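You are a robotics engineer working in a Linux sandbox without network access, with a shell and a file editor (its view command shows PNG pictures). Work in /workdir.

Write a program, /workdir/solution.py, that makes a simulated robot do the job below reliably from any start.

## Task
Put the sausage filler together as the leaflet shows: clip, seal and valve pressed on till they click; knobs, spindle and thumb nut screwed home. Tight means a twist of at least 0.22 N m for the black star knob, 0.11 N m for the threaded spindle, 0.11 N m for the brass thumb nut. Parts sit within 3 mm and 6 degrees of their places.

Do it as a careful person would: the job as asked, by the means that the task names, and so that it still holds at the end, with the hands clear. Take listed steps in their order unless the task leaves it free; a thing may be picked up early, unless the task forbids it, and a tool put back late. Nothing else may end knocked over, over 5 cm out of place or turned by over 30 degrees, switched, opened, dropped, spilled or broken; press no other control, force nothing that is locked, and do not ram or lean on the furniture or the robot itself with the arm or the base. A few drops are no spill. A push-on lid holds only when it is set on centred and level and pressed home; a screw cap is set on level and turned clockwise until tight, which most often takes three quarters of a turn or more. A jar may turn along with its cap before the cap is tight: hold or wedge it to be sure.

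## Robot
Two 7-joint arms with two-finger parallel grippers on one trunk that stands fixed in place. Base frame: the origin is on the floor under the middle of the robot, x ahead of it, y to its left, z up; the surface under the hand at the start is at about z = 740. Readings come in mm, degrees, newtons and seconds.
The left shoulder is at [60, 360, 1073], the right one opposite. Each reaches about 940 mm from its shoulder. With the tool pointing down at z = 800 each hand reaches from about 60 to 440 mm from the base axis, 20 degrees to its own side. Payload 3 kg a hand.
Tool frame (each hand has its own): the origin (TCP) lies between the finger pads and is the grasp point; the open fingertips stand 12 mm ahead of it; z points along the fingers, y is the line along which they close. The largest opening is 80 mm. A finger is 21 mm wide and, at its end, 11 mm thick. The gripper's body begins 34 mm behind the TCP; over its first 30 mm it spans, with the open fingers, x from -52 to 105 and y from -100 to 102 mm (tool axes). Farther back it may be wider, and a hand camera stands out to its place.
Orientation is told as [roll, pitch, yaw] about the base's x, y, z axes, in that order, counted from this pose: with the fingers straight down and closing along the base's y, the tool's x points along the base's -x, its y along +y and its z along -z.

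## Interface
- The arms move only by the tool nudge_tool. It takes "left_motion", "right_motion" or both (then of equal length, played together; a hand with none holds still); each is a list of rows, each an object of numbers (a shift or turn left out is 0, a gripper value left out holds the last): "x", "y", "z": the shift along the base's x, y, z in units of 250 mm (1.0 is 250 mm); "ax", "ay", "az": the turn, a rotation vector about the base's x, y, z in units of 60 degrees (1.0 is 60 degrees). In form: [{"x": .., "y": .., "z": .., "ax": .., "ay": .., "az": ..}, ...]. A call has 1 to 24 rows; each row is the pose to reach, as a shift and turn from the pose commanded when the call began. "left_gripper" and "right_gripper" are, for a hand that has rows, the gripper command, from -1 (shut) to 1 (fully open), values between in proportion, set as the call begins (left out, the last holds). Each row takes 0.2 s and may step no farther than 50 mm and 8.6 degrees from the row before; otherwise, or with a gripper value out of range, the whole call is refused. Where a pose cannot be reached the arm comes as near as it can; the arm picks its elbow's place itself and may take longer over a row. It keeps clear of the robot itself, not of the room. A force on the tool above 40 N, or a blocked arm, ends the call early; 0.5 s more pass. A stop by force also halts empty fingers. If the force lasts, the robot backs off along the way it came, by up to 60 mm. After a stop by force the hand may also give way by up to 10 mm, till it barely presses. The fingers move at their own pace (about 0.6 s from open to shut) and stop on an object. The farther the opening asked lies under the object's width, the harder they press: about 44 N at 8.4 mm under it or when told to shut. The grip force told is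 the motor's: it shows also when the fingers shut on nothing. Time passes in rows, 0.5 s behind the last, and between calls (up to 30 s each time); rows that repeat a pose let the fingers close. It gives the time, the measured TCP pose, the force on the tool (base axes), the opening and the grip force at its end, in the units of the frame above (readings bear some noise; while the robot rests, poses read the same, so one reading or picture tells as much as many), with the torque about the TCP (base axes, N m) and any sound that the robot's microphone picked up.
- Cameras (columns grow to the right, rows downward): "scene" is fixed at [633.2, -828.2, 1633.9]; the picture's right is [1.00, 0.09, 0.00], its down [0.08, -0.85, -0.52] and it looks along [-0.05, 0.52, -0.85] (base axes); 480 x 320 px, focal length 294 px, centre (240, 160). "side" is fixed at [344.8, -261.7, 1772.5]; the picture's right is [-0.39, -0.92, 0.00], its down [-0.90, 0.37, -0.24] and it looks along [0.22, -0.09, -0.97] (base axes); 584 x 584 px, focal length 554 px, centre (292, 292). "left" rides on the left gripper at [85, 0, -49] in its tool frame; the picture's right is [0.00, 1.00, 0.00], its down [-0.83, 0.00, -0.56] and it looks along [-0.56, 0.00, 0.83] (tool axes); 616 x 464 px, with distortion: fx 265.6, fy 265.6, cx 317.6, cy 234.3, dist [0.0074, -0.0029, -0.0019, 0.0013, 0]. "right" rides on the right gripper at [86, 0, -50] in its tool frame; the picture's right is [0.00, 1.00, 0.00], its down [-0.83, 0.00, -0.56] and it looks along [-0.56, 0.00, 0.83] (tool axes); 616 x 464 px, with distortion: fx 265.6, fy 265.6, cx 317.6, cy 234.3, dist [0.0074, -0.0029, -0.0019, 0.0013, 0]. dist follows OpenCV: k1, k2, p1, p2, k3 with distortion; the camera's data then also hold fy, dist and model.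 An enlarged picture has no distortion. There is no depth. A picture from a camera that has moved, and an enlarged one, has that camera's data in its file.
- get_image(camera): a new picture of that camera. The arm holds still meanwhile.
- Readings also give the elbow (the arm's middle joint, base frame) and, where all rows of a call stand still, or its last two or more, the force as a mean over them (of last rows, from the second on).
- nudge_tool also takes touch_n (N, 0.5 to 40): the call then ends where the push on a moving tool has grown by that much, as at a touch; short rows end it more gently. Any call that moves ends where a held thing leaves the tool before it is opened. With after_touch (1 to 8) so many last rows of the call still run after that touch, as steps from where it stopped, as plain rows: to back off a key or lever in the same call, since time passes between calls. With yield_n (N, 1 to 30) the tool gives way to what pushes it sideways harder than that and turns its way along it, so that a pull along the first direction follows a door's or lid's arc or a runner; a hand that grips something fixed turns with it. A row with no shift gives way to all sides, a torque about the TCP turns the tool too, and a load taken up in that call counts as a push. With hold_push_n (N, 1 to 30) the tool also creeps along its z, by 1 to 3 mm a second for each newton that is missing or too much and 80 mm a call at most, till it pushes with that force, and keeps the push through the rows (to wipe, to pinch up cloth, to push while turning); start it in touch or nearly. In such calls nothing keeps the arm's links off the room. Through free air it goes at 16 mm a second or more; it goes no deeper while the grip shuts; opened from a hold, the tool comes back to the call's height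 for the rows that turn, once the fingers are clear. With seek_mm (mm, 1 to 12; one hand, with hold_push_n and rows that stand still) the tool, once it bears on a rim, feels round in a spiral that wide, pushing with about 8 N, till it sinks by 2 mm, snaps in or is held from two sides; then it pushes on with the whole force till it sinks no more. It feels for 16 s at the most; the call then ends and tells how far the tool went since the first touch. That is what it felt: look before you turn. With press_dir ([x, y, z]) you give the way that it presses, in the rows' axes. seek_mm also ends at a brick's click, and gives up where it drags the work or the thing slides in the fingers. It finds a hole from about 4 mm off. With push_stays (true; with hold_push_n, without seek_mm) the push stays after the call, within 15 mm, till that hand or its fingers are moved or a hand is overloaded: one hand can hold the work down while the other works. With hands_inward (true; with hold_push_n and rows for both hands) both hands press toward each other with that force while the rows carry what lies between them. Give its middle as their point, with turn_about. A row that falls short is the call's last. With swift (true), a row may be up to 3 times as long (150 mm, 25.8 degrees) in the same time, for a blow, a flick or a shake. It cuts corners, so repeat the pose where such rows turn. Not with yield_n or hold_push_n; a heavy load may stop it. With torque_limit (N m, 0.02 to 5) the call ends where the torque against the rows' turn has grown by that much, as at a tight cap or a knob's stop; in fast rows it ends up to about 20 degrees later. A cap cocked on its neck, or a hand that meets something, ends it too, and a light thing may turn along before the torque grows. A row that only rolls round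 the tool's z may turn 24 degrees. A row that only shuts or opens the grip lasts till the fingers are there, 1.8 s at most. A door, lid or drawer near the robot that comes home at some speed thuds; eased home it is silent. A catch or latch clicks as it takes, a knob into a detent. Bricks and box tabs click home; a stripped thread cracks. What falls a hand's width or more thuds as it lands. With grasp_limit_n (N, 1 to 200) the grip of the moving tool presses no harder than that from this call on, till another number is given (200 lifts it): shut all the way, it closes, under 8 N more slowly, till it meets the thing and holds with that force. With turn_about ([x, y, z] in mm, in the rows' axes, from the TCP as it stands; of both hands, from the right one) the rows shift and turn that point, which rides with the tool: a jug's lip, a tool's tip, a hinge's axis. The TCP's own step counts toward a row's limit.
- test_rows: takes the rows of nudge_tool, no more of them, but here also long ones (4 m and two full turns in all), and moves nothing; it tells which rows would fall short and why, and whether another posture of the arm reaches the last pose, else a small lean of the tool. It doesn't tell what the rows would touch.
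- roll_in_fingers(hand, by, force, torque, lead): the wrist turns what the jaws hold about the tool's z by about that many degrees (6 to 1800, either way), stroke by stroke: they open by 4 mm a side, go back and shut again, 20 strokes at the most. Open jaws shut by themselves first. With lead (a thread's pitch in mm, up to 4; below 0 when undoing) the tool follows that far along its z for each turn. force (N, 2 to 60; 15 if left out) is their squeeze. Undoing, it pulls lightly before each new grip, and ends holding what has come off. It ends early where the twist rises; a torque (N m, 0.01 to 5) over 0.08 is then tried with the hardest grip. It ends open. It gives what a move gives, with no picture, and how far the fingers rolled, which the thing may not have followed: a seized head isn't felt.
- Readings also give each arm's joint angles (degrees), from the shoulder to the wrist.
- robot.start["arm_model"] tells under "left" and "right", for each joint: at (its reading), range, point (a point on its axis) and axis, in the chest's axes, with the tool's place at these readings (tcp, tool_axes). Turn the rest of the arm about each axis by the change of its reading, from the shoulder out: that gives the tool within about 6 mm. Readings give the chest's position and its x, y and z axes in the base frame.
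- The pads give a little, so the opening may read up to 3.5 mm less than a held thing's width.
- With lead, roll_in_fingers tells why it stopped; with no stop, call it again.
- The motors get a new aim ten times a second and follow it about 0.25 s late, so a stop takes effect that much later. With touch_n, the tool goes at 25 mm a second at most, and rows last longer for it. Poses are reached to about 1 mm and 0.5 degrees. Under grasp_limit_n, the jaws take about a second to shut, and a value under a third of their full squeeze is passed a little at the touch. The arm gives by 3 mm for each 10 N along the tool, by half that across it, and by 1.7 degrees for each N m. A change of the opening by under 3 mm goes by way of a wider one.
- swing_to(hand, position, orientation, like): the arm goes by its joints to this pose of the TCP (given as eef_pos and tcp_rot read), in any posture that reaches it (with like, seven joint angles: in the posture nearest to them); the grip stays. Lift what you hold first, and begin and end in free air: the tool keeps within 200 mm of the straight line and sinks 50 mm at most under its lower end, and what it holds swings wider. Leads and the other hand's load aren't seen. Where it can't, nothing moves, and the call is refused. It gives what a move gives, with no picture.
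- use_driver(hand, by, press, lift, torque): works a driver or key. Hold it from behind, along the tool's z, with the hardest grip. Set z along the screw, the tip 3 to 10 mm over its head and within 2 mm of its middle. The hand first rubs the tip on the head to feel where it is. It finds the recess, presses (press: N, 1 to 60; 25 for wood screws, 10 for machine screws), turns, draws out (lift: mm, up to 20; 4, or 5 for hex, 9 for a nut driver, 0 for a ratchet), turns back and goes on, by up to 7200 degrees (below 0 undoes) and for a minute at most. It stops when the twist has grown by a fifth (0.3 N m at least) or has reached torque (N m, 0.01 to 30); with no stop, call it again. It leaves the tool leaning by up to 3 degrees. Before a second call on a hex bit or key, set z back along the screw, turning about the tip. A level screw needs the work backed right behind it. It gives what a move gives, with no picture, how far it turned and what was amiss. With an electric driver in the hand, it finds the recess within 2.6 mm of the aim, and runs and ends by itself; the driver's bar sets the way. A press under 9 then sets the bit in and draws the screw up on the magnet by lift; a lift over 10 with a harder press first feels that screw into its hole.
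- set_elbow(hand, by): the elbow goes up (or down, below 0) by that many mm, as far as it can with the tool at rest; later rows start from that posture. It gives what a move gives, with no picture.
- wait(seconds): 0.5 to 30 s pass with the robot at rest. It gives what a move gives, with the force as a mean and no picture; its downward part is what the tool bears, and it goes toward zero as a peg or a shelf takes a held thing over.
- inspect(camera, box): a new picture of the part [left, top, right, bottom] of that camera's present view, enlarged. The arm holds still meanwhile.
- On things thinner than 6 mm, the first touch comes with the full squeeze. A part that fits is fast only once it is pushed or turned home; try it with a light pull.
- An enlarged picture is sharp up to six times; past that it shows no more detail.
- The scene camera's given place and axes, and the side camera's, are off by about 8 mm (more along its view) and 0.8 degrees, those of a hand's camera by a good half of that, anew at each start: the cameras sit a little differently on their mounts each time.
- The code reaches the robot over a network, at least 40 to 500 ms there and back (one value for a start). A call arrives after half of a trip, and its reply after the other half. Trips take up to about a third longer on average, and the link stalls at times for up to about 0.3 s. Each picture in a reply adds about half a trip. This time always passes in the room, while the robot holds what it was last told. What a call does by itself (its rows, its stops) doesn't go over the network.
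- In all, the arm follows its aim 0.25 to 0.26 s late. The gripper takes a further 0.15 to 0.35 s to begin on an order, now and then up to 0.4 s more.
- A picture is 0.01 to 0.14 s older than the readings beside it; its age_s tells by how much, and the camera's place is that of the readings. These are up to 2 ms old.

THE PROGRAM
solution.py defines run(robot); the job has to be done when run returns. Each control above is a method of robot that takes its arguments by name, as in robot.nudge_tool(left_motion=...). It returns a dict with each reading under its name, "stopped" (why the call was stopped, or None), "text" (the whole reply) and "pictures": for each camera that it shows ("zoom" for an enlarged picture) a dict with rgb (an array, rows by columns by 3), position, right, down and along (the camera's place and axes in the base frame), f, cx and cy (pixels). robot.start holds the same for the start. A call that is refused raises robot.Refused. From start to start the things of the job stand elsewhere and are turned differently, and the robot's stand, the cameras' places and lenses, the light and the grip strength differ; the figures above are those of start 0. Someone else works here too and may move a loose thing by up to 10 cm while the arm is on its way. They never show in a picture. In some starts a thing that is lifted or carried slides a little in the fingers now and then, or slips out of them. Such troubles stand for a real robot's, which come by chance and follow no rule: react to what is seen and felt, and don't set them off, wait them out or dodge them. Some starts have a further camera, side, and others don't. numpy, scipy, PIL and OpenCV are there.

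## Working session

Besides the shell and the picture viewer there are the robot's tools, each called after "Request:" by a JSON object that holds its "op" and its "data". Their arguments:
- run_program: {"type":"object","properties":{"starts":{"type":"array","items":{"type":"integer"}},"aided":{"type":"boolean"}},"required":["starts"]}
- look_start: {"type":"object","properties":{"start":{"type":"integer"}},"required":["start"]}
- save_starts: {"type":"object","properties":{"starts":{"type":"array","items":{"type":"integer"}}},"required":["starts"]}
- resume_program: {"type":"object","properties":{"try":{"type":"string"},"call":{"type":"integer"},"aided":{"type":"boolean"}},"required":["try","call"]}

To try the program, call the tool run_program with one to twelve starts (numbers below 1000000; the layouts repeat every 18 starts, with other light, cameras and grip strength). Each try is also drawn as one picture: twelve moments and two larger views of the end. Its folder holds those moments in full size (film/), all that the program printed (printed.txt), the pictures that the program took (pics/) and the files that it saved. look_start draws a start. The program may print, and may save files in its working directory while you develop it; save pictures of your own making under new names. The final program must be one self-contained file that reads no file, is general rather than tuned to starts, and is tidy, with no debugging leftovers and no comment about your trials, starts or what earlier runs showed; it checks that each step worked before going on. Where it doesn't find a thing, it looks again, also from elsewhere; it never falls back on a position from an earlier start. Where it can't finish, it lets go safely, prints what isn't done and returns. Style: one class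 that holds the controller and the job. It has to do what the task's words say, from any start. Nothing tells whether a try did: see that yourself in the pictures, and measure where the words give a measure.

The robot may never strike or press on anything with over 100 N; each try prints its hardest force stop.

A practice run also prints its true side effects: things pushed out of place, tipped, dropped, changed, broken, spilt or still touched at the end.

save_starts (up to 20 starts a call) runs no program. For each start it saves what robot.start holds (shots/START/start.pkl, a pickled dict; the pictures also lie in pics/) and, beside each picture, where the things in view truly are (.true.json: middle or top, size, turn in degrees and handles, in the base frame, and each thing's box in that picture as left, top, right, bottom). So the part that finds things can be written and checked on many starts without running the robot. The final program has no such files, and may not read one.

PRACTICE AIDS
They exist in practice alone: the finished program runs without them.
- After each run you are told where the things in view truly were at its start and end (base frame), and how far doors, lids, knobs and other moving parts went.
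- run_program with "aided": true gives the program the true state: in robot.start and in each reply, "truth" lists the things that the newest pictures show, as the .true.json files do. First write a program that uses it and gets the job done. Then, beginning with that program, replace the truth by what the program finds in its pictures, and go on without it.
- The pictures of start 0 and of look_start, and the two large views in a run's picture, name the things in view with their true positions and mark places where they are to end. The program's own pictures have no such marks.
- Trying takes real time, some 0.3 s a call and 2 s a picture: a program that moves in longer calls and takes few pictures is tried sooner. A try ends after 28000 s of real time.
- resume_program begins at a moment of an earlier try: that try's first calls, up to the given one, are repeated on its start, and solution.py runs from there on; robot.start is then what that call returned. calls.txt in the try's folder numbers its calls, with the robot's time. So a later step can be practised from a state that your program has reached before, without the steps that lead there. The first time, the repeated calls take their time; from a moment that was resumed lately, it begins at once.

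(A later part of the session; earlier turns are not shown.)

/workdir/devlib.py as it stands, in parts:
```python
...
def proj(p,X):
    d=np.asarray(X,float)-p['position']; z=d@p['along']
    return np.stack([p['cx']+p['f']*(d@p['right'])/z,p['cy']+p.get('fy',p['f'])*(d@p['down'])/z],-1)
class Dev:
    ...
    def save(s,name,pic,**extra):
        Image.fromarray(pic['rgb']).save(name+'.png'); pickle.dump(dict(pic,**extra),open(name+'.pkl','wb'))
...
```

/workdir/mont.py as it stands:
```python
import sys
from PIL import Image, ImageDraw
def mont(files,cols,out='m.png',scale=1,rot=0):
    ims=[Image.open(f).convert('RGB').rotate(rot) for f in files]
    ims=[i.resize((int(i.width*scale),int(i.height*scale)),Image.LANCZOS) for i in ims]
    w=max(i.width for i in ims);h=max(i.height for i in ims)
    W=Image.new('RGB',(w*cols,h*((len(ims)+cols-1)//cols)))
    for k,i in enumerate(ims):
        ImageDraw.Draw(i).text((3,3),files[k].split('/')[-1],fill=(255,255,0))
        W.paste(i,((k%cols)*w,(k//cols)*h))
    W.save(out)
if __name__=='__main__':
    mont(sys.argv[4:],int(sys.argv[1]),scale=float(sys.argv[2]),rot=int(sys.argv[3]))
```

Request:
{"op": "run_program", "data": {"starts": [216,218,221,222,224,228,230,232], "aided": true}}

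```text
start 216: the program ran to its end; ended at 52 s after 29 calls; force stops 0; side effects: none; picture: runs/025_start216/film.png
truly, at the start (base frame, mm): green filler base middle [733.0, -249.0, 819.0], turned 123.0 degrees; filled steel barrel middle [674.0, 2.0, 790.0], turned 55.0 degrees; white nozzle middle [459.0, -122.0, 754.0], turned 86.0 degrees; white piston middle [543.0, -32.0, 760.0], turned 107.0 degrees; green bridge bar middle [566.0, -485.0, 747.0], turned -94.0 degrees; crank middle [565.0, -129.0, 762.0], turned 148.0 degrees; red nozzle clip middle [651.0, -690.0, 764.0], turned 53.0 degrees; orange seal ring middle [527.0, -238.0, 744.0], turned -3.0 degrees; blue air valve middle [699.0, -477.0, 781.0], turned -73.0 degrees; black star knob middle [479.0, -369.0, 753.0], turned 171.0 degrees; black star knob middle [476.0, -437.0, 753.0], turned 156.0 degrees; threaded spindle middle [749.0, -461.0, 803.0], turned -73.0 degrees; brass thumb nut middle [636.0, -548.0, 751.0], turned -14.0 degrees; three-armed crown middle [503.0, 185.0, 749.0], turned -90.0 degrees; black crown knob middle [598.0, 215.0, 753.0], turned -90.0 degrees; steel skewer middle [478.0, 305.0, 823.0], turned -90.0 degrees
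truly, at the end (base frame, mm): green filler base middle [733.0, -249.0, 819.0], turned 123.0 degrees; filled steel barrel middle [674.0, 2.0, 790.0], turned 55.0 degrees; white nozzle middle [459.0, -122.0, 754.0], turned 86.0 degrees; white piston middle [543.0, -32.0, 760.0], turned 107.0 degrees; green bridge bar middle [566.0, -485.0, 747.0], turned -94.0 degrees; crank middle [565.0, -129.0, 762.0], turned 148.0 degrees; red nozzle clip middle [651.0, -690.0, 764.0], turned 53.0 degrees; orange seal ring middle [527.0, -238.0, 744.0], turned -3.0 degrees; blue air valve middle [699.0, -477.0, 781.0], turned -73.0 degrees; black star knob middle [479.0, -369.0, 753.0], turned 171.0 degrees; black star knob middle [476.0, -437.0, 753.0], turned 156.0 degrees; threaded spindle middle [749.0, -461.0, 803.0], turned -73.0 degrees; brass thumb nut middle [636.0, -548.0, 751.0], turned -14.0 degrees; sausage filler leaflet middle [975.0, -223.0, 873.0], turned -91.0 degrees; spindle block middle [728.0, -468.0, 757.0], turned -73.0 degrees

start 218: the program ran to its end; ended at 35 s after 29 calls; force stops 0; side effects: none; picture: runs/025_start218/film.png
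truly, at the start (base frame, mm): green filler base middle [768.0, -214.0, 819.0], turned 6.0 degrees; filled steel barrel middle [547.0, 134.0, 790.0], turned 124.0 degrees; white nozzle middle [509.0, -75.0, 754.0], turned 60.0 degrees; white piston middle [788.0, 48.0, 760.0], turned 144.0 degrees; green bridge bar middle [615.0, -445.0, 747.0], turned -104.0 degrees; crank middle [512.0, -293.0, 762.0], turned -104.0 degrees; red nozzle clip middle [600.0, -209.0, 764.0], turned -31.0 degrees; orange seal ring middle [618.0, -38.0, 744.0], turned -31.0 degrees; blue air valve middle [816.0, -390.0, 781.0], turned -100.0 degrees; black star knob middle [640.0, -593.0, 753.0], turned 145.0 degrees; black star knob middle [709.0, -395.0, 753.0], turned 158.0 degrees; threaded spindle middle [867.0, -400.0, 803.0], turned -100.0 degrees; brass thumb nut middle [810.0, -496.0, 751.0], turned -141.0 degrees; black crown knob middle [648.0, 315.0, 753.0], turned -90.0 degrees; three-armed crown middle [553.0, 285.0, 749.0], turned -90.0 degrees; sausage filler leaflet middle [1003.0, -93.0, 873.0], turned -95.0 degrees
truly, at the end (base frame, mm): green filler base middle [768.0, -214.0, 819.0], turned 6.0 degrees; filled steel barrel middle [547.0, 134.0, 790.0], turned 124.0 degrees; white nozzle middle [509.0, -75.0, 754.0], turned 60.0 degrees; white piston middle [788.0, 48.0, 760.0], turned 144.0 degrees; green bridge bar middle [615.0, -445.0, 747.0], turned -104.0 degrees; crank middle [512.0, -293.0, 762.0], turned -104.0 degrees; red nozzle clip middle [600.0, -209.0, 764.0], turned -31.0 degrees; orange seal ring middle [618.0, -38.0, 744.0], turned -31.0 degrees; blue air valve middle [816.0, -390.0, 781.0], turned -100.0 degrees; black star knob middle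 [640.0, -593.0, 753.0], turned 145.0 degrees; black star knob middle [709.0, -395.0, 753.0], turned 158.0 degrees; threaded spindle middle [867.0, -400.0, 803.0], turned -100.0 degrees; brass thumb nut middle [810.0, -496.0, 751.0], turned -141.0 degrees; sausage filler leaflet middle [1003.0, -93.0, 873.0], turned -95.0 degrees; spindle block middle [846.0, -396.0, 757.0], turned -100.0 degrees

start 221: the program ran to its end; ended at 37 s after 29 calls; force stops 0; side effects: none; picture: runs/025_start221/film.png
truly, at the start (base frame, mm): green filler base middle [725.0, -126.0, 819.0], turned 84.0 degrees; filled steel barrel middle [766.0, 104.0, 790.0], turned 92.0 degrees; white nozzle middle [435.0, -149.0, 754.0], turned 88.0 degrees; white piston middle [580.0, 132.0, 760.0], turned -86.0 degrees; green bridge bar middle [714.0, -533.0, 747.0], turned -81.0 degrees; crank middle [596.0, -294.0, 762.0], turned 89.0 degrees; red nozzle clip middle [687.0, -317.0, 764.0], turned 5.0 degrees; orange seal ring middle [558.0, -15.0, 744.0], turned 16.0 degrees; blue air valve middle [747.0, -316.0, 781.0], turned -77.0 degrees; black star knob middle [520.0, -178.0, 753.0], turned -6.0 degrees; black star knob middle [475.0, -605.0, 753.0], turned -19.0 degrees; threaded spindle middle [798.0, -304.0, 803.0], turned -77.0 degrees; brass thumb nut middle [500.0, -406.0, 751.0], turned -6.0 degrees; black crown knob middle [598.0, 315.0, 753.0], turned -90.0 degrees; three-armed crown middle [503.0, 285.0, 749.0], turned -90.0 degrees; spindle block middle [776.0, -309.0, 757.0], turned -77.0 degrees
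truly, at the end (base frame, mm): green filler base middle [725.0, -126.0, 819.0], turned 84.0 degrees; filled steel barrel middle [766.0, 104.0, 790.0], turned 92.0 degrees; white nozzle middle [435.0, -149.0, 754.0], turned 88.0 degrees; white piston middle [580.0, 132.0, 760.0], turned -86.0 degrees; green bridge bar middle [714.0, -533.0, 747.0], turned -81.0 degrees; crank middle [596.0, -294.0, 762.0], turned 89.0 degrees; red nozzle clip middle [687.0, -317.0, 764.0], turned 5.0 degrees; orange seal ring middle [558.0, -15.0, 744.0], turned 16.0 degrees; blue air valve middle [747.0, -316.0, 781.0], turned -77.0 degrees; black star knob middle [520.0, -178.0, 753.0], turned -6.0 degrees; black star knob middle [475.0, -605.0, 753.0], turned -19.0 degrees; threaded spindle middle [798.0, -304.0, 803.0], turned -77.0 degrees; brass thumb nut middle [500.0, -406.0, 751.0], turned -6.0 degrees; sausage filler leaflet middle [969.0, -147.0, 873.0], turned -89.0 degrees; spindle block middle [776.0, -309.0, 757.0], turned -77.0 degrees

start 222: the program ran to its end; ended at 49 s after 29 calls; force stops 0; side effects: none; picture: runs/025_start222/film.png
truly, at the start (base frame, mm): green filler base middle [608.0, -280.0, 819.0], turned -18.0 degrees; filled steel barrel middle [616.0, -43.0, 790.0], turned 160.0 degrees; white nozzle middle [404.0, -184.0, 754.0], turned 81.0 degrees; white piston middle [701.0, 205.0, 760.0], turned -172.0 degrees; green bridge bar middle [661.0, -554.0, 747.0], turned -137.0 degrees; crank middle [386.0, -310.0, 762.0], turned 34.0 degrees; red nozzle clip middle [511.0, -9.0, 764.0], turned -91.0 degrees; orange seal ring middle [468.0, 151.0, 744.0], turned -160.0 degrees; blue air valve middle [568.0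, -430.0, 781.0], turned -86.0 degrees; black star knob middle [513.0, -103.0, 753.0], turned -56.0 degrees; black star knob middle [400.0, -501.0, 753.0], turned -98.0 degrees; threaded spindle middle [620.0, -427.0, 803.0], turned -86.0 degrees; brass thumb nut middle [406.0, -414.0, 751.0], turned -75.0 degrees; spindle block middle [598.0, -428.0, 757.0], turned -86.0 degrees; black crown knob middle [498.0, 315.0, 753.0], turned -90.0 degrees; three-armed crown middle [403.0, 285.0, 749.0], turned -90.0 degrees
truly, at the end (base frame, mm): green filler base middle [608.0, -280.0, 819.0], turned -18.0 degrees; filled steel barrel middle [616.0, -43.0, 790.0], turned 160.0 degrees; white nozzle middle [404.0, -184.0, 754.0], turned 81.0 degrees; white piston middle [701.0, 205.0, 760.0], turned -172.0 degrees; green bridge bar middle [661.0, -554.0, 747.0], turned -137.0 degrees; crank middle [386.0, -310.0, 762.0], turned 34.0 degrees; red nozzle clip middle [511.0, -9.0, 764.0], turned -91.0 degrees; orange seal ring middle [468.0, 151.0, 744.0], turned -160.0 degrees; blue air valve middle [568.0, -430.0, 781.0], turned -86.0 degrees; black star knob middle [513.0, -103.0, 753.0], turned -56.0 degrees; black star knob middle [400.0, -501.0, 753.0], turned -98.0 degrees; threaded spindle middle [620.0, -427.0, 803.0], turned -86.0 degrees; brass thumb nut middle [406.0, -414.0, 751.0], turned -75.0 degrees; spindle block middle [598.0, -428.0, 757.0], turned -86.0 degrees; sausage filler leaflet middle [838.0, -120.0, 873.0], turned -89.0 degrees; steel skewer middle [378.0, 495.0, 823.0], turned -90.0 degrees

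start 224: the program ran to its end; ended at 46 s after 29 calls; force stops 0; side effects: none; picture: runs/025_start224/film.png
truly, at the start (base frame, mm): green filler base middle [532.0, -328.0, 819.0], turned 176.0 degrees; filled steel barrel middle [671.0, -116.0, 790.0], turned 179.0 degrees; white nozzle middle [355.0, -307.0, 754.0], turned 100.0 degrees; white piston middle [590.0, 4.0, 760.0], turned 123.0 degrees; green bridge bar middle [474.0, -644.0, 747.0], turned -179.0 degrees; crank middle [627.0, -505.0, 762.0], turned 94.0 degrees; red nozzle clip middle [478.0, -468.0, 764.0], turned 92.0 degrees; orange seal ring middle [518.0, -166.0, 744.0], turned 2.0 degrees; blue air valve middle [616.0, -592.0, 781.0], turned -98.0 degrees; black star knob middle [555.0, -778.0, 753.0], turned -93.0 degrees; black star knob middle [420.0, -493.0, 753.0], turned -11.0 degrees; threaded spindle middle [667.0, -600.0, 803.0], turned -98.0 degrees; brass thumb nut middle [428.0, -593.0, 751.0], turned 46.0 degrees; spindle block middle [646.0, -597.0, 757.0], turned -98.0 degrees; three-armed crown middle [403.0, 85.0, 749.0], turned -90.0 degrees; steel skewer middle [378.0, 205.0, 823.0], turned -90.0 degrees
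truly, at the end (base frame, mm): green filler base middle [532.0, -328.0, 819.0], turned 176.0 degrees; filled steel barrel middle [671.0, -116.0, 790.0], turned 179.0 degrees; white nozzle middle [355.0, -307.0, 754.0], turned 100.0 degrees; white piston middle [590.0, 4.0, 760.0], turned 123.0 degrees; green bridge bar middle [474.0, -644.0, 747.0], turned -179.0 degrees; crank middle [627.0, -505.0, 762.0], turned 94.0 degrees; red nozzle clip middle [478.0, -468.0, 764.0], turned 92.0 degrees; orange seal ring middle [518.0, -166.0, 744.0], turned 2.0 degrees; blue air valve middle [616.0, -592.0, 781.0], turned -98.0 degrees; black star knob middle [555.0, -778.0, 753.0], turned -93.0 degrees; black star knob middle [420.0, -493.0, 753.0], turned -11.0 degrees; threaded spindle middle [667.0, -600.0, 803.0], turned -98.0 degrees; brass thumb nut middle [428.0, -593.0, 751.0], turned 46.0 degrees; sausage filler leaflet middle [859.0, -280.0, 873.0], turned -88.0 degrees; spindle block middle [646.0, -597.0, 757.0], turned -98.0 degrees; carrot round middle [395.0, 525.0, 761.0], turned -53.0 degrees

start 228: the program ran to its end; ended at 33 s after 29 calls; force stops 0; side effects: none; picture: runs/025_start228/film.png
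truly, at the start (base frame, mm): green filler base middle [595.0, -169.0, 819.0], turned -98.0 degrees; filled steel barrel middle [490.0, 100.0, 790.0], turned -31.0 degrees; white nozzle middle [350.0, -89.0, 754.0], turned 85.0 degrees; white piston middle [334.0, 91.0, 760.0], turned -109.0 degrees; green bridge bar middle [399.0, -251.0, 747.0], turned -80.0 degrees; crank middle [408.0, -530.0, 762.0], turned -130.0 degrees; red nozzle clip middle [294.0, -275.0, 764.0], turned -32.0 degrees; orange seal ring middle [458.0, -86.0, 744.0], turned 165.0 degrees; blue air valve middle [457.0, -403.0, 781.0], turned -102.0 degrees; black star knob middle [276.0, -38.0, 753.0], turned -174.0 degrees; black star knob middle [626.0, -401.0, 753.0], turned -43.0 degrees; threaded spindle middle [508.0, -414.0, 803.0], turned -102.0 degrees; brass thumb nut middle [473.0, -200.0, 751.0], turned 58.0 degrees; spindle block middle [486.0, -409.0, 757.0], turned -102.0 degrees; black crown knob middle [448.0, 315.0, 753.0], turned -90.0 degrees; three-armed crown middle [353.0, 285.0, 749.0], turned -90.0 degrees
truly, at the end (base frame, mm): green filler base middle [595.0, -169.0, 819.0], turned -98.0 degrees; filled steel barrel middle [490.0, 100.0, 790.0], turned -31.0 degrees; white nozzle middle [350.0, -89.0, 754.0], turned 85.0 degrees; white piston middle [334.0, 91.0, 760.0], turned -109.0 degrees; green bridge bar middle [399.0, -251.0, 747.0], turned -80.0 degrees; crank middle [408.0, -530.0, 762.0], turned -130.0 degrees; red nozzle clip middle [294.0, -275.0, 764.0], turned -32.0 degrees; orange seal ring middle [458.0, -86.0, 744.0], turned 165.0 degrees; blue air valve middle [457.0, -403.0, 781.0], turned -102.0 degrees; black star knob middle [276.0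, -38.0, 753.0], turned -174.0 degrees; black star knob middle [626.0, -401.0, 753.0], turned -43.0 degrees; threaded spindle middle [508.0, -414.0, 803.0], turned -102.0 degrees; brass thumb nut middle [473.0, -200.0, 751.0], turned 58.0 degrees; sausage filler leaflet middle [801.0, -222.0, 873.0], turned -86.0 degrees; squash round middle [345.0, 650.0, 761.0], turned -90.0 degrees; spindle block middle [486.0, -409.0, 757.0], turned -102.0 degrees

start 230: the program ran to its end; ended at 34 s after 29 calls; force stops 0; side effects: none; picture: runs/025_start230/film.png
truly, at the start (base frame, mm): green filler base middle [712.0, -148.0, 819.0], turned 92.0 degrees; filled steel barrel middle [719.0, 71.0, 790.0], turned 150.0 degrees; white nozzle middle [573.0, -149.0, 754.0], turned 63.0 degrees; white piston middle [527.0, 146.0, 760.0], turned -178.0 degrees; green bridge bar middle [693.0, -322.0, 747.0], turned 159.0 degrees; crank middle [592.0, -15.0, 762.0], turned 62.0 degrees; red nozzle clip middle [610.0, -424.0, 764.0], turned 64.0 degrees; orange seal ring middle [484.0, 5.0, 744.0], turned 111.0 degrees; blue air valve middle [689.0, -422.0, 781.0], turned -92.0 degrees; black star knob middle [518.0, -560.0, 753.0], turned 29.0 degrees; black star knob middle [514.0, -355.0, 753.0], turned -39.0 degrees; threaded spindle middle [741.0, -424.0, 803.0], turned -92.0 degrees; brass thumb nut middle [725.0, -524.0, 751.0], turned -131.0 degrees; spindle block middle [719.0, -423.0, 757.0], turned -92.0 degrees; three-armed crown middle [503.0, 285.0, 749.0], turned -90.0 degrees; black crown knob middle [598.0, 315.0, 753.0], turned -90.0 degrees
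truly, at the end (base frame, mm): green filler base middle [712.0, -148.0, 819.0], turned 92.0 degrees; filled steel barrel middle [719.0, 71.0, 790.0], turned 150.0 degrees; white nozzle middle [573.0, -149.0, 754.0], turned 63.0 degrees; white piston middle [527.0, 146.0, 760.0], turned -178.0 degrees; green bridge bar middle [693.0, -322.0, 747.0], turned 159.0 degrees; crank middle [592.0, -15.0, 762.0], turned 62.0 degrees; red nozzle clip middle [610.0, -424.0, 764.0], turned 64.0 degrees; orange seal ring middle [484.0, 5.0, 744.0], turned 111.0 degrees; blue air valve middle [689.0, -422.0, 781.0], turned -92.0 degrees; black star knob middle [518.0, -560.0, 753.0], turned 29.0 degrees; black star knob middle [514.0, -355.0, 753.0], turned -39.0 degrees; threaded spindle middle [741.0, -424.0, 803.0], turned -92.0 degrees; brass thumb nut middle [725.0, -524.0, 751.0], turned -131.0 degrees; sausage filler leaflet middle [938.0, -235.0, 873.0], turned -98.0 degrees; spindle block middle [719.0, -423.0, 757.0], turned -92.0 degrees; steel skewer middle [478.0, 495.0, 823.0], turned -90.0 degrees

start 232: the program ran to its end; ended at 42 s after 29 calls; force stops 0; side effects: none; picture: runs/025_start232/film.png
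truly, at the start (base frame, mm): green filler base middle [822.0, -309.0, 819.0], turned 21.0 degrees; filled steel barrel middle [837.0, -61.0, 790.0], turned 104.0 degrees; white nozzle middle [584.0, -214.0, 754.0], turned 99.0 degrees; white piston middle [683.0, 147.0, 760.0], turned 90.0 degrees; green bridge bar middle [666.0, -409.0, 747.0], turned -90.0 degrees; crank middle [549.0, -542.0, 762.0], turned -80.0 degrees; red nozzle clip middle [775.0, -179.0, 764.0], turned 24.0 degrees; orange seal ring middle [644.0, 27.0, 744.0], turned 145.0 degrees; blue air valve middle [843.0, -476.0, 781.0], turned -61.0 degrees; black star knob middle [599.0, -385.0, 753.0], turned -147.0 degrees; black star knob middle [573.0, -455.0, 753.0], turned 19.0 degrees; threaded spindle middle [888.0, -450.0, 803.0], turned -61.0 degrees; brass thumb nut middle [667.0, -117.0, 751.0], turned -154.0 degrees; three-armed crown middle [603.0, 285.0, 749.0], turned -90.0 degrees; steel skewer middle [578.0, 405.0, 823.0], turned -90.0 degrees; spindle block middle [869.0, -461.0, 757.0], turned -61.0 degrees
truly, at the end (base frame, mm): green filler base middle [822.0, -309.0, 819.0], turned 21.0 degrees; filled steel barrel middle [837.0, -61.0, 790.0], turned 104.0 degrees; white nozzle middle [584.0, -214.0, 754.0], turned 99.0 degrees; white piston middle [683.0, 147.0, 760.0], turned 90.0 degrees; green bridge bar middle [666.0, -409.0, 747.0], turned -90.0 degrees; crank middle [549.0, -542.0, 762.0], turned -80.0 degrees; red nozzle clip middle [775.0, -179.0, 764.0], turned 24.0 degrees; orange seal ring middle [644.0, 27.0, 744.0], turned 145.0 degrees; blue air valve middle [843.0, -476.0, 781.0], turned -61.0 degrees; black star knob middle [599.0, -385.0, 753.0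], turned -147.0 degrees; black star knob middle [573.0, -455.0, 753.0], turned 19.0 degrees; threaded spindle middle [888.0, -450.0, 803.0], turned -61.0 degrees; brass thumb nut middle [667.0, -117.0, 751.0], turned -154.0 degrees; spindle block middle [869.0, -461.0, 757.0], turned -61.0 degrees; sausage filler leaflet middle [1065.0, -207.0, 873.0], turned -90.0 degrees
```

```bash
cd /workdir; python mont.py 5 0.48 0 runs/025_start218/{wide,cal,calz}?.png runs/025_start224/{wide,cal}?.png runs/025_start232/wide?.png
```

```text
(no output)
```

View /workdir/m.png

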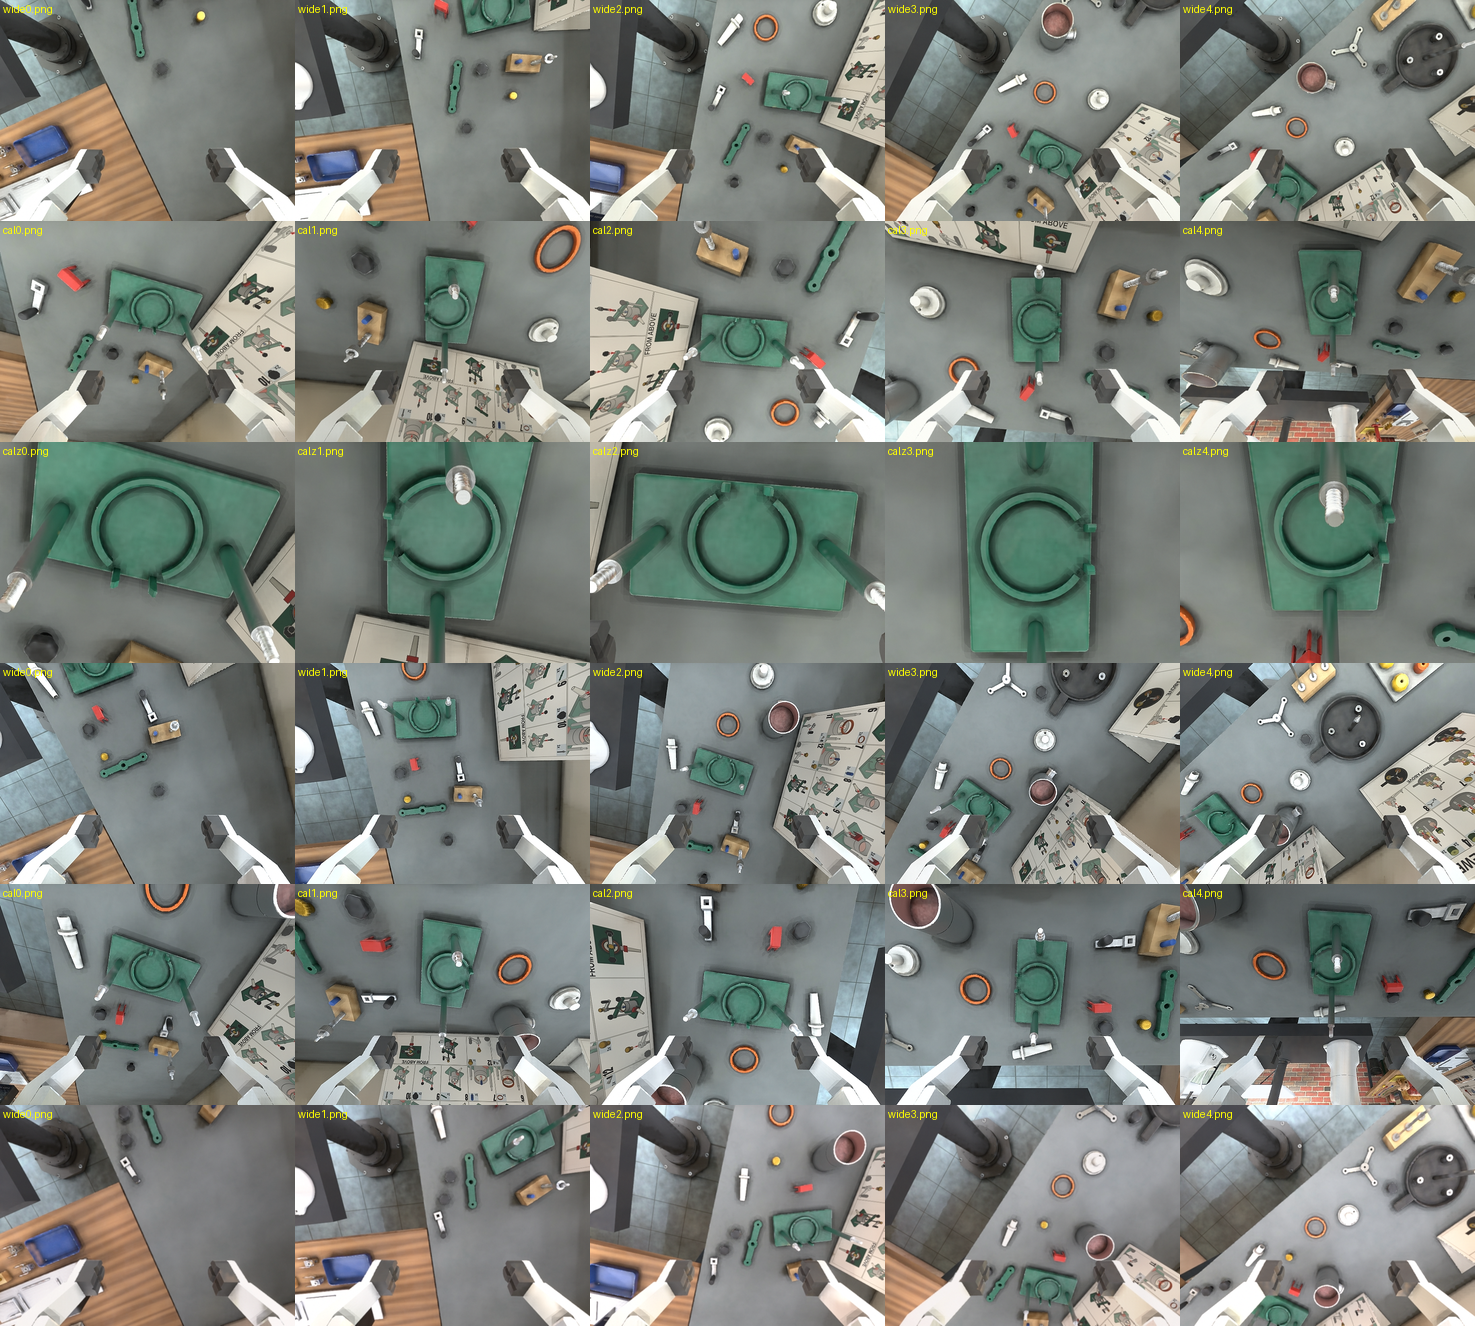

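```bash
mkdir -p /workdir/src && cd /workdir && cat > src/a_geometry.py <<'EOF'
"""Puts the sausage filler together in the order of its leaflet.

Every part is found by fitting its known shape to pictures of the hand cameras.  Lengths are in mm and
angles in degrees; a pose is a 4 x 4 matrix in the robot's base frame unless said otherwise.
"""
import heapq
from types import SimpleNamespace as Record

import cv2
import numpy as np
from numpy.linalg import inv, norm
from scipy.spatial.transform import Rotation

cv2.setNumThreads(1)


# ---------------------------------------------------------------------------------------------- poses

def pose(place=(0, 0, 0), turn=(0, 0, 0)):
    T = np.eye(4)
    T[:3, :3] = Rotation.from_rotvec(turn, degrees=True).as_matrix()
    T[:3, 3] = place
    return T


def shift(x=0.0, y=0.0, z=0.0):
    T = np.eye(4)
    T[:3, 3] = x, y, z
    return T


def spin(angle):
    return pose(turn=(0, 0, angle))


def pitch(angle):
    return pose(turn=(0, angle, 0))


def apply(T, points):
    return np.asarray(points, float) @ T[:3, :3].T + T[:3, 3]


def turn_of(T):
    return Rotation.from_matrix(T[:3, :3]).as_rotvec(degrees=True)


def wrap(angle):
    return (angle + 180) % 360 - 180


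def yaw_of(T):
    """The share of a pose's rotation that goes about z."""
    return np.degrees(np.arctan2(T[1, 0] - T[0, 1], T[0, 0] + T[1, 1]))


def tilt_of(T):
    return np.degrees(np.arccos(np.clip(T[2, 2], -1, 1)))


def bearing(vector):
    return np.degrees(np.arctan2(vector[1], vector[0]))


def gap(A, B):
    return norm(A[:3, 3] - B[:3, 3])


def lattice(*axes):
    return np.stack(np.meshgrid(*axes, indexing="ij"), -1).reshape(-1, len(axes)).astype(float)


def span(low, high, step):
    return np.linspace(low, high, int(np.ceil((high - low) / step)) + 1)


UP = np.array([0.0, 0.0, 1.0])
DOWN = pitch(180)  # the tool with its fingers straight down


# --------------------------------------------------------------------------------------------- shapes

def loft(rings, closed=False):
    """A skin over rings of points, each counter-clockwise, listed from the bottom up the outside."""
    rings = np.asarray(rings, float)
    count, n, _ = rings.shape
    vertices, faces = rings.reshape(-1, 3), []
    j = np.arange(n)
    k = (j + 1) % n
    for i in range(count if closed else count - 1):
        a, b = i * n, (i + 1) % count * n
        faces += [np.c_[a + j, a + k, b + k], np.c_[a + j, b + k, b + j]]
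    if not closed:
        vertices = np.vstack([vertices, rings[0].mean(0), rings[-1].mean(0)])
        top, hub = (count - 1) * n, np.full(n, count * n)
        faces += [np.c_[k, j, hub], np.c_[top + j, top + k, hub + 1]]
    return vertices, np.vstack(faces)


def lathe(profile, at=np.eye(4), closed=False, lobes=0.0):
    """A turned piece from its (radius, height) profile; lobes is the relative depth of six dents."""
    n = 36 if lobes or max(r for r, _ in profile) > 20 else 20
    a = np.arange(n) * 2 * np.pi / n
    scale = (1 + 3.3 / n ** 2) * (1 - lobes * (1 + np.cos(6 * a)) / 2)
    rings = [np.c_[r * scale * np.cos(a), r * scale * np.sin(a), np.full(n, z)] for r, z in profile]
    vertices, faces = loft(rings, closed)
    return apply(at, vertices), faces


def rod(radius, low, high, at=np.eye(4), bevel=0.0):
    top = [(radius, high - bevel), (radius - bevel, high)] if bevel else [(radius, high)]
    return lathe([(radius, low)] + top, at)


def tube(outer, inner, low, high, at=np.eye(4)):
    return lathe([(outer, low), (outer, high), (inner, high), (inner, low)], at, closed=True)


def oblong(xs, ys, z):
    (x0, x1), (y0, y1) = sorted(xs), sorted(ys)
    return [(x0, y0, z), (x1, y0, z), (x1, y1, z), (x0, y1, z)]


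def square(half, z):
    return oblong((-half, half), (-half, half), z)


def box(xs, ys, zs):
    return loft([oblong(xs, ys, z) for z in zs])


def solid(*pieces):
    """A rigid shape made of closed pieces, with its faces, its edges and a cloud of points on them."""
    starts = np.cumsum([0] + [len(v) for v, _ in pieces])
    vertices = np.vstack([v for v, _ in pieces])
    faces = np.vstack([f + start for (_, f), start in zip(pieces, starts)])
    corners = vertices[faces]
    normals = np.cross(corners[:, 1] - corners[:, 0], corners[:, 2] - corners[:, 0])
    normals /= norm(normals, axis=1, keepdims=True).clip(1e-12)
    halves = np.sort(np.concatenate([faces[:, [0, 1]], faces[:, [1, 2]], faces[:, [2, 0]]]), axis=1)
    order = np.lexsort(halves.T)
    edges, sides = halves[order[::2]], (order % len(faces)).reshape(-1, 2)
    cloud = np.vstack([np.linspace(a, b, int(norm(b - a) / 6) + 2) for a, b in vertices[edges]])
    cloud = cloud[np.unique(np.round(cloud / 6), axis=0, return_index=True)[1]]
    bend = (normals[sides[:, 0]] * normals[sides[:, 1]]).sum(1)
    real = bend < 0.99999
    return Record(pieces=[v for v, _ in pieces], vertices=vertices, faces=faces, normals=normals, cloud=cloud,
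                  levels=(normals * corners[:, 0]).sum(1), edges=edges[real], sides=sides[real],
                  sharp=bend[real] < 0.5)
EOF
cat > src/b_shapes.py <<'EOF'


OUTLET = pose((0, 0, 21.5), (90, 0, 0))  # the barrel's outlet, with z pointing out of it
FLANGE = 66.0                            # from the barrel's axis to the face of its flange
POST = 75.0                              # from the base's middle to each post
HOLE = 22.5                              # from the piston's axis to the valve's hole
SIDES = (1, -1)

SHAPES = dict(
    base=solid(box((-100, 100), (-51, 62), (6, 20)),
               *[rod(7, 20, 134, shift(s * POST)) for s in SIDES],
               *[rod(4, 134, 158, shift(s * POST), 0.8) for s in SIDES],
               *[box((s * 14.6, s * 20.7), (-49.6, -43.2), (20, 48)) for s in SIDES]),
    barrel=solid(lathe([(40.5, 0), (40.5, 100), (37.7, 100), (37.7, 70)]), rod(13.2, 37, 61.8, OUTLET),
                 lathe([(16.8, 61.8), (16.8, FLANGE), (10.8, FLANGE), (10.8, 61.9)], OUTLET)),
    nozzle=solid(lathe([(8.7, -23), (10.2, -21), (10.2, 0)]), rod(16.8, 0, 5), lathe([(11.4, 5), (7.9, 80)])),
    clip=solid(box((-18.9, 18.9), (-9, 9), (32, 48)),
               *[box((s * 14, s * 18.9), (t * 5.8, t * 9), (0, 32)) for s in SIDES for t in SIDES]),
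    piston=solid(rod(36.7, 0, 6), rod(30.7, 6, 15, bevel=1.2), rod(11, 15, 40, bevel=0.5),
                 rod(3.1, 14.9, 15.1, shift(HOLE))),
    seal=solid(tube(36.7, 31.2, 0, 9)),
    valve=solid(rod(3, 0, 8), rod(6, 8, 30, bevel=0.6)),
    bridge=solid(tube(16.7, 6.5, 0, 14), *[tube(13.3, 4.6, 0, 14, shift(s * POST)) for s in SIDES],
                 *[box((s * 12, s * 67), (-10.3, 10.3), (0, 13.98)) for s in SIDES]),
    knob=solid(rod(8.5, 0, 12), lathe([(16.1, 12), (17.6, 13.5), (17.6, 24.5), (16.1, 26)], lobes=0.107)),
    spindle=solid(rod(6, 0, 79), rod(11.8, 79, 95.3), loft([square(5, 95.3), square(5, 103), square(3.5, 106)]),
                  rod(3, 106, 117.5, bevel=0.6)),
    crank=solid(loft([square(12, 0), square(12, 13.5), square(5.4, 13.5), square(5.4, 0)], closed=True),
                box((12, 76), (-8, 8), (0, 6)), lathe([(6.5, 6), (9.7, 18), (9.7, 43.5), (8.2, 45)], shift(66))),
    nut=solid(rod(8.3, 0, 13), rod(12, 13, 22, bevel=1.2)),
    block=solid(box((-25, 25), (-48, 48), (0, 34))))

FINGER = solid(box((-11.5, 11.5), (-0.3, 14), (-11, 13)),
               loft([oblong((-13, 13), (8, 38), -45), oblong((-13, 13), (-0.3, 17), -11)]))
PALM = solid(box((-33, 33), (-104, 104), (-90, -32)))
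EOF
cat > src/d_vision.py <<'EOF'


# --------------------------------------------------------------------------------------------- vision
# A body is a pair of a shape and its pose.  A view is a picture with its camera and the gripper's bodies.

def camera_pose(picture):
    T = shift(*picture["position"])
    T[:3, :3] = Rotation.from_matrix(np.c_[picture["right"], picture["down"], picture["along"]]).as_matrix()
    return T


def make_view(picture, tool, width, correction):
    rgb = np.asarray(picture["rgb"], np.uint8)
    gripper = [(FINGER, tool @ spin(a) @ shift(y=width / 2)) for a in (0, 180)] + [(PALM, tool)]
    return Record(rgb=rgb, f=picture["f"], centre=np.array([picture["cx"], picture["cy"]], float),
                  size=np.array(rgb.shape[1::-1]), pose=camera_pose(picture) @ correction, gripper=gripper,
                  gain=115 / max(40, np.percentile(rgb[::4, ::4], 60)), cache={})


def to_pixels(view, seen):
    return seen[..., :2] / seen[..., 2:].clip(1e-3) * view.f + view.centre


def project(view, points):
    return to_pixels(view, apply(inv(view.pose), points))


def pixels_per_mm(view, point):
    return view.f / max(apply(inv(view.pose), point)[2], 20)


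def smoothed(view, blur):
    if blur not in view.cache:
        view.cache[blur] = cv2.GaussianBlur(view.rgb.astype(np.float32) * view.gain, (0, 0), blur)
    return view.cache[blur]


def sample(image, pixels, border=cv2.BORDER_REPLICATE):
    pixels = (pixels - 0.5).astype(np.float32)
    return cv2.remap(image, pixels[..., 0], pixels[..., 1], cv2.INTER_LINEAR, borderMode=border)


def front_faces(view, shape, T):
    """A body's vertices as the camera sees them, and which of its faces look toward it."""
    M = inv(view.pose) @ T
    return apply(M, shape.vertices), shape.normals @ (-M[:3, 3] @ M[:3, :3]) > shape.levels


def silhouette(view, bodies, grow=0):
    mask = np.zeros(view.rgb.shape[:2], np.uint8)
    for shape, T in bodies:
        seen, front = front_faces(view, shape, T)
        faces = shape.faces[front & (seen[shape.faces, 2].min(1) > 2)]
        for corners in (to_pixels(view, seen[faces]).clip(-9000, 9000) - 0.5).round().astype(np.int32):
            cv2.fillConvexPoly(mask, corners, 1)
    return cv2.dilate(mask, disc(grow)) > 0


def disc(radius):
    return cv2.getStructuringElement(cv2.MORPH_ELLIPSE, (2 * int(radius) + 1,) * 2)


def hidden(view, points, bodies):
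    """Which points, given in the camera's frame, lie behind one of the bodies."""
    pixels, covered = to_pixels(view, points), np.zeros(len(points), bool)
    if not len(points):
        return covered
    for shape, T in bodies:
        seen, front = front_faces(view, shape, T)
        faces = shape.faces[front & (seen[shape.faces, 2].min(1) > 2)]
        corners = to_pixels(view, seen)[faces]
        low, high = corners.min(1), corners.max(1)
        near = (high > pixels.min(0)).all(1) & (low < pixels.max(0)).all(1)
        faces, corners, low, high = faces[near], corners[near], low[near], high[near]
        u, v = pixels[:, :1], pixels[:, 1:]
        i, k = np.nonzero((u > low[:, 0]) & (u < high[:, 0]) & (v > low[:, 1]) & (v < high[:, 1]))
        spokes = corners[k] - pixels[i, None]
        a, b = spokes[:, [1, 2, 0]], spokes[:, [2, 0, 1]]
        shares = a[..., 0] * b[..., 1] - a[..., 1] * b[..., 0]
        shares /= shares.sum(1, keepdims=True) + 1e-9
        nearer = (shares / seen[faces[k], 2]).sum(1) * (points[i, 2] - 0.5) > 1
        covered[i[(shares.min(1) > 0) & nearer]] = True
    return covered


def outline(view, bodies, others=(), step=5.0):
    """Points on the bodies' visible edges, their normals in the picture, and which are on a contour."""
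    ends, contours = [], []
    for shape, T in bodies:
        seen, front = front_faces(view, shape, T)
        left, right = front[shape.sides].T
        drawn = ((left != right) | (shape.sharp & left)) & (seen[shape.edges, 2].min(1) > 10)
        ends.append(seen[shape.edges[drawn]])
        contours.append((left != right)[drawn])
    ends, contours = np.concatenate(ends), np.concatenate(contours)
    along = np.diff(to_pixels(view, ends), axis=1)[:, 0]
    lengths = norm(along, axis=1).clip(1e-6)
    run = np.cumsum(lengths.clip(max=1500))
    marks = np.arange(step / 2, run[-1] if len(run) else 0, step)
    k = np.searchsorted(run, marks)
    share = ((run[k] - marks) / lengths[k].clip(max=1500))[:, None]
    points = ends[k, 0] * share + ends[k, 1] * (1 - share)
    pixels = to_pixels(view, points)
    shown = (pixels > 4).all(1) & (pixels < view.size - 4).all(1)
    shown[shown] = ~hidden(view, points[shown], [*bodies, *others, *view.gripper])
    k = k[shown]
    return apply(view.pose, points[shown]), along[k, ::-1] * (1, -1) / lengths[k, None], contours[k]


def nearest_edges(view, pixels, normals, reach):
    """How far along each normal the likeliest edge of the picture lies, and how strong it is."""
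    steps = np.arange(-reach - 2, reach + 2.1)
    image = smoothed(view, 1.5 if reach > 8 else 1.0 if view.f > 400 else 0.6)
    profile = sample(image, pixels[:, None] + normals[:, None] * steps[:, None])
    slope = norm(profile[:, 2:] - profile[:, :-2], axis=2) / 2
    before, here, after = slope[:, :-2], slope[:, 1:-1], slope[:, 2:]
    peak = (here >= before) & (here > after)
    at = np.arange(len(pixels)), (np.sqrt(here) * peak * np.exp(-0.7 * (steps[2:-2] / reach) ** 2)).argmax(1)
    fine = 0.5 * (before[at] - after[at]) / np.minimum(before[at] - 2 * here[at] + after[at], -1e-6)
    return steps[2:-2][at[1]] + fine * peak[at], here[at] * peak[at]


def fit(views, bodies, frame, slack, reaches, others=(), camera_slack=(1e-4,) * 6):
    """Moves the bodies as one until their edges lie on those of the pictures.

    slack tells how far they are likely to be off, along and about the axes of frame.  Each of the reaches
    is one round that looks for edges within that many mm.  Gives the motion, the camera's correction, the
    share of the contour that was found and how many of its points were in sight.
    """
    stiffness = 1 / np.r_[np.maximum(slack, 1e-4), camera_slack, [0.35] * 3 * len(views)] ** 2
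    x = np.zeros(len(stiffness))
    for reach in reaches:
        motion = frame @ pose(x[:3], x[3:6]) @ inv(frame)
        moved = [(shape, motion @ T) for shape, T in bodies]
        pivot = (motion @ frame)[:3, 3]
        system, pull, found = np.diag(stiffness), -stiffness * x, []
        for i, given in enumerate(views):
            own = np.arange(12 + 3 * i, 15 + 3 * i)
            view = Record(**{**vars(given), "pose": given.pose @ pose(x[6:9] + x[own], x[9:12])})
            points, normals, contour = outline(view, moved, others, 5.0 if view.f > 400 else 3.0)
            if len(points) < 5:
                continue
            seen = apply(inv(view.pose), points)
            scale = view.f / np.median(seen[:, 2])
            window = int(np.clip(reach * scale, 2, 40))
            offsets, strength = nearest_edges(view, to_pixels(view, seen), normals, window)
            a = np.c_[normals, -(normals * seen[:, :2]).sum(1) / seen[:, 2]] * view.f / seen[:, 2:]
            b = a @ view.pose[:3, :3].T
            rates = np.c_[b @ frame[:3, :3], np.radians(np.cross(points - pivot, b)) @ frame[:3, :3],
                          -a, -np.radians(np.cross(seen, a)), -a]
            weights = np.minimum(strength / 8, 1) ** 2 / (1 + (offsets / max(window / 3, 0.8)) ** 2) ** 2
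            weights *= np.where(contour, 1, 0.4) / max(1.5, 0.6 * scale) ** 2
            used = np.r_[:12, own]
            system[np.ix_(used, used)] += rates.T @ (rates * weights[:, None])
            pull[used] += rates.T @ (weights * offsets)
            found += list(((abs(offsets) < max(1.2, 0.7 * scale)) & (strength > 2.5))[contour])
        x += np.linalg.solve(system, pull)
    return Record(motion=frame @ pose(x[:3], x[3:6]) @ inv(frame), camera=pose(x[6:9], x[9:12]),
                  quality=np.sum(found) / max(len(found), 12), count=len(found))


def edge_maps(view, tolerance):
    """For eight directions, how clearly the picture has an edge across it within tolerance pixels."""
    key = "edges", tolerance
    if key not in view.cache:
        image = smoothed(view, 1.2 if view.f > 400 else 0.7)
        across, down = (cv2.Sobel(image, cv2.CV_32F, *order, scale=1 / 8) for order in ((1, 0), (0, 1)))
        xx, xy, yy = ((p * q).sum(2) for p, q in ((across, across), (across, down), (down, down)))
        slopes = [np.sqrt(abs(xx * c * c + 2 * xy * c * s + yy * s * s))
                  for c, s in zip(np.cos(np.arange(8) * np.pi / 8), np.sin(np.arange(8) * np.pi / 8))]
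        clear = [(slopes[k] - 1.5 * slopes[k - 4]).clip(0) for k in range(8)]
        view.cache[key] = np.stack([cv2.dilate((255 * c / (c + 6)).astype(np.uint8), disc(tolerance)) for c in clear])
    return view.cache[key]


def search(views, shape, poses, shifts, tolerance, others=()):
    """The pose, out of all poses with all shifts, whose edges the pictures bear out best, and its score."""
    best, best_score = poses[0], -np.inf
    for T in poses:
        scores = np.zeros(len(shifts))
        middle = apply(T, shape.cloud.mean(0))
        for view in views:
            scale = pixels_per_mm(view, middle)
            step = max(2.5, 3 * scale)
            points, normals, contour = outline(view, [(shape, T)], others, step)
            way = np.round(np.arctan2(normals[:, 1], normals[:, 0]) * 8 / np.pi).astype(int) % 8
            pixels = project(view, points) + (project(view, middle + shifts) - project(view, middle))[:, None]
            u, v = np.moveaxis(pixels.clip(0, view.size - 1).astype(int), -1, 0)
            clear = edge_maps(view, int(np.clip(round(tolerance * scale), 1, 9)))[way, v, u]
            scores += (clear / 255 - 0.33) @ np.where(contour, 1, 0.5) * step / scale
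        if scores.max() > best_score:
            best, best_score = shift(*shifts[scores.argmax()]) @ T, scores.max()
    return best, best_score
EOF
cat > build.sh <<'EOF'
cd /workdir && cat src/[a-z]_*.py > job.py
EOF
sh build.sh
cat > data.py <<'EOF'
import pickle,glob,numpy as np,cv2
from job import *
from PIL import Image
np.set_printoptions(precision=2,suppress=True,linewidth=170)
STARTS=[216,218,221,222,224,228,230,232]
def load(s,pat):
    out=[]
    for f in sorted(glob.glob(f'/workdir/runs/025_start{s}/{pat}.pkl')):
        p=pickle.load(open(f,'rb'))
        if 'tool' not in p: q=pickle.load(open(f.replace('calz','cal'),'rb')); p['tool'],p['width']=q['tool'],q['width']
        out.append(p)
    return out
def views(s,pat,corr=np.eye(4)): return [make_view(p,p['tool'],p['width'],corr) for p in load(s,pat)]
KEY={'green filler base':'base','filled steel barrel':'barrel','white nozzle':'nozzle','red nozzle clip':'clip','white piston':'piston','orange seal ring':'seal','blue air valve':'valve','green bridge bar':'bridge','black star knob':'knob','threaded spindle':'spindle','crank':'crank','brass thumb nut':'nut','spindle block':'block'}
OFF=dict(base=(0,-5.5,-79),barrel=(0,13,-50),nozzle=(0,0,-28.5),clip=(0,0,-24),piston=(0,0,-20),seal=(0,0,-4.5),valve=(0,0,-15),bridge=(0,0,-7),knob=(0,0,-13),spindle=(0,0,-58.75),crank=(-32,0,-22.5),nut=(0,0,-11),block=(0,0,-17))
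def true_poses(things):
    out={}
    for t in things:
        if t['name'] not in KEY: continue
        k=KEY[t['name']]; T=shift(*t['centre'])@spin(t['yaw'])@pitch(-t['tilt'] if k=='nozzle' else 0)@shift(*OFF[k])
        if k!='nozzle' and abs(T[2,3]-740)<1.1: T[2,3]=740
        if k=='knob': k='knob 1' if 'knob 1' not in out or gap(out['knob 1'],T)<8 else 'knob 2'
        out[k]=T
    return out
def truth(s): return true_poses([t for p in load(s,'[wc][ia][dl]*') for t in p.get('truth') or []])
def draw(v,bodies,others=(),img=None,zoom=1):
    img=cv2.resize(v.rgb,None,fx=zoom,fy=zoom,interpolation=cv2.INTER_CUBIC) if img is None else img
    if not bodies: return img
    P,n,c=outline(v,bodies,others,4/zoom)
    for (a,b),cc in zip(project(v,P)*zoom,c): cv2.circle(img,(int((a-.5)*16),int((b-.5)*16)),12,(255,0,255) if cc else (0,255,255),-1,cv2.LINE_AA,4)
    return img
def sheet(ims,cols,scale=1,out='/workdir/m.png'):
    ims=[cv2.resize(np.dstack([i]*3) if i.ndim==2 else i,None,fx=scale,fy=scale,interpolation=cv2.INTER_AREA) for i in ims]
    h=max(i.shape[0] for i in ims); w=max(i.shape[1] for i in ims); W=np.zeros((h*-(-len(ims)//cols),w*cols,3),np.uint8)
    for k,i in enumerate(ims): W[k//cols*h:k//cols*h+i.shape[0],k%cols*w:k%cols*w+i.shape[1]]=i
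    Image.fromarray(W).save(out)
def body(n,T): return SHAPES[n.split()[0]],T
def err(T,U): D=inv(U)@T; return np.r_[T[:3,3]-U[:3,3],turn_of(D)]
EOF
cat > t1.py <<'EOF'
from data import *
import time
ims=[]
for s in STARTS:
    tr=truth(s); B=tr['base']
    for pat in('cal[0-9]','calz?','cal*'):
        V=views(s,pat); t=time.time()
        r=fit(V,[body('base',B)],B,(5,5,3,0,0,2),(8,6,4,3,2,1.5,1.5),camera_slack=(4,4,4,.6,.6,.6))
        print(s,pat,err(r.motion@B,B)[[0,1,2,5]],r.camera[:3,3],turn_of(r.camera),round(r.quality,2),r.count,round(time.time()-t,1))
    if s in(218,224):
        for v in V[::4]+V[3::4]: v.pose=v.pose@r.camera; ims.append(draw(v,[body('base',r.motion@B)]))
        v=views(s,'shut',r.camera)[0]; ims.append(silhouette(v,v.gripper)[...,None]*np.uint8([60,0,0])//1+v.rgb//4*3)
sheet(ims,3,.8)
EOF
python t1.py
```

```text
216 cal[0-9] [-0.3  -0.33 -1.82  0.51] [ 0.23 -0.1  10.27] [ 0.47 -0.31 -0.27] 0.7 1827 0.2
216 calz? [-0.42 -0.17 -1.7  -0.07] [ 1.87 -0.55 11.35] [ 0.43 -0.74  0.15] 0.74 2332 0.2
216 cal* [-0.39 -0.19 -1.74 -0.02] [ 1.69 -0.55 11.41] [ 0.43 -0.71  0.1 ] 0.76 4166 0.4
218 cal[0-9] [-0.68 -0.33 -2.47 -0.27] [-1.92  2.8   1.98] [0.44 0.21 0.43] 0.89 1723 0.1
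218 calz? [-0.65 -0.3  -2.13 -0.3 ] [-1.4   2.71  0.74] [0.37 0.09 0.44] 0.84 2088 0.2
218 cal* [-0.66 -0.33 -2.53 -0.31] [-1.41  2.55  1.32] [0.37 0.1  0.45] 0.86 3789 0.3
221 cal[0-9] [-1.32 -0.18  0.82 -0.41] [2.9  0.43 3.51] [ 0.05 -0.04  0.3 ] 0.86 1790 0.1
221 calz? [-1.33 -0.16  0.68 -0.45] [1.8  0.17 2.97] [-0.06  0.23  0.37] 0.81 2365 0.2
221 cal* [-1.32 -0.13  0.7  -0.49] [2.   0.13 3.12] [-0.05  0.18  0.4 ] 0.83 4147 0.3
222 cal[0-9] [-0.04  0.33  0.19  0.46] [ 1.17 -2.31  7.06] [-0.69 -0.38  0.46] 0.7 1795 0.1
222 calz? [ 0.54  0.44 -0.86  0.03] [ 2.51 -1.63  9.21] [-0.45 -0.73  0.85] 0.74 2148 0.2
222 cal* [ 0.38  0.45 -0.99  0.14] [ 2.28 -1.91  9.31] [-0.51 -0.67  0.77] 0.76 3959 0.3
224 cal[0-9] [ 0.12  0.61 -0.41  0.14] [-0.08  0.81 -2.02] [ 0.2  -0.03 -0.31] 0.92 1714 0.1
224 calz? [ 0.4   0.67 -1.58 -0.22] [ 0.63  0.4  -1.53] [ 0.15 -0.21 -0.02] 0.87 2120 0.2
224 cal* [ 0.28  0.64 -1.12 -0.16] [ 0.52  0.52 -1.87] [ 0.16 -0.18 -0.07] 0.9 3840 0.3
228 cal[0-9] [ 0.1   0.37 -0.23  0.48] [-0.93  1.11 -4.71] [-0.07  0.56 -0.73] 0.92 1737 0.1
228 calz? [ 0.23  0.3  -1.64  0.34] [-1.03  1.14 -4.02] [-0.01  0.57 -0.62] 0.85 2347 0.2
228 cal* [ 0.16  0.33 -1.04  0.39] [-1.08  1.22 -4.47] [-0.03  0.58 -0.66] 0.88 4068 0.3
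230 cal[0-9] [-0.25  0.55  0.92 -0.22] [ 0.43  0.17 -1.  ] [-0.62 -0.47  0.14] 0.77 1767 0.1
230 calz? [-0.3   0.66  0.66  0.45] [ 2.07 -0.41 -1.54] [-0.78 -0.72 -0.69] 0.73 2316 0.2
230 cal* [-0.28  0.74  0.97  0.24] [ 2.32 -0.34 -1.7 ] [-0.79 -0.79 -0.5 ] 0.74 4069 0.3
232 cal[0-9] [-0.57 -0.2  -2.65 -0.14] [-2.76 -1.4   5.21] [ 0.14 -0.01 -0.47] 0.89 1752 0.1
232 calz? [-0.56 -0.44 -3.97  0.52] [-2.06 -1.77  5.5 ] [ 0.12 -0.07 -1.09] 0.81 2192 0.2
232 cal* [-0.58 -0.39 -3.89  0.42] [-2.22 -1.66  5.66] [ 0.15 -0.05 -1.  ] 0.83 3939 0.3
```

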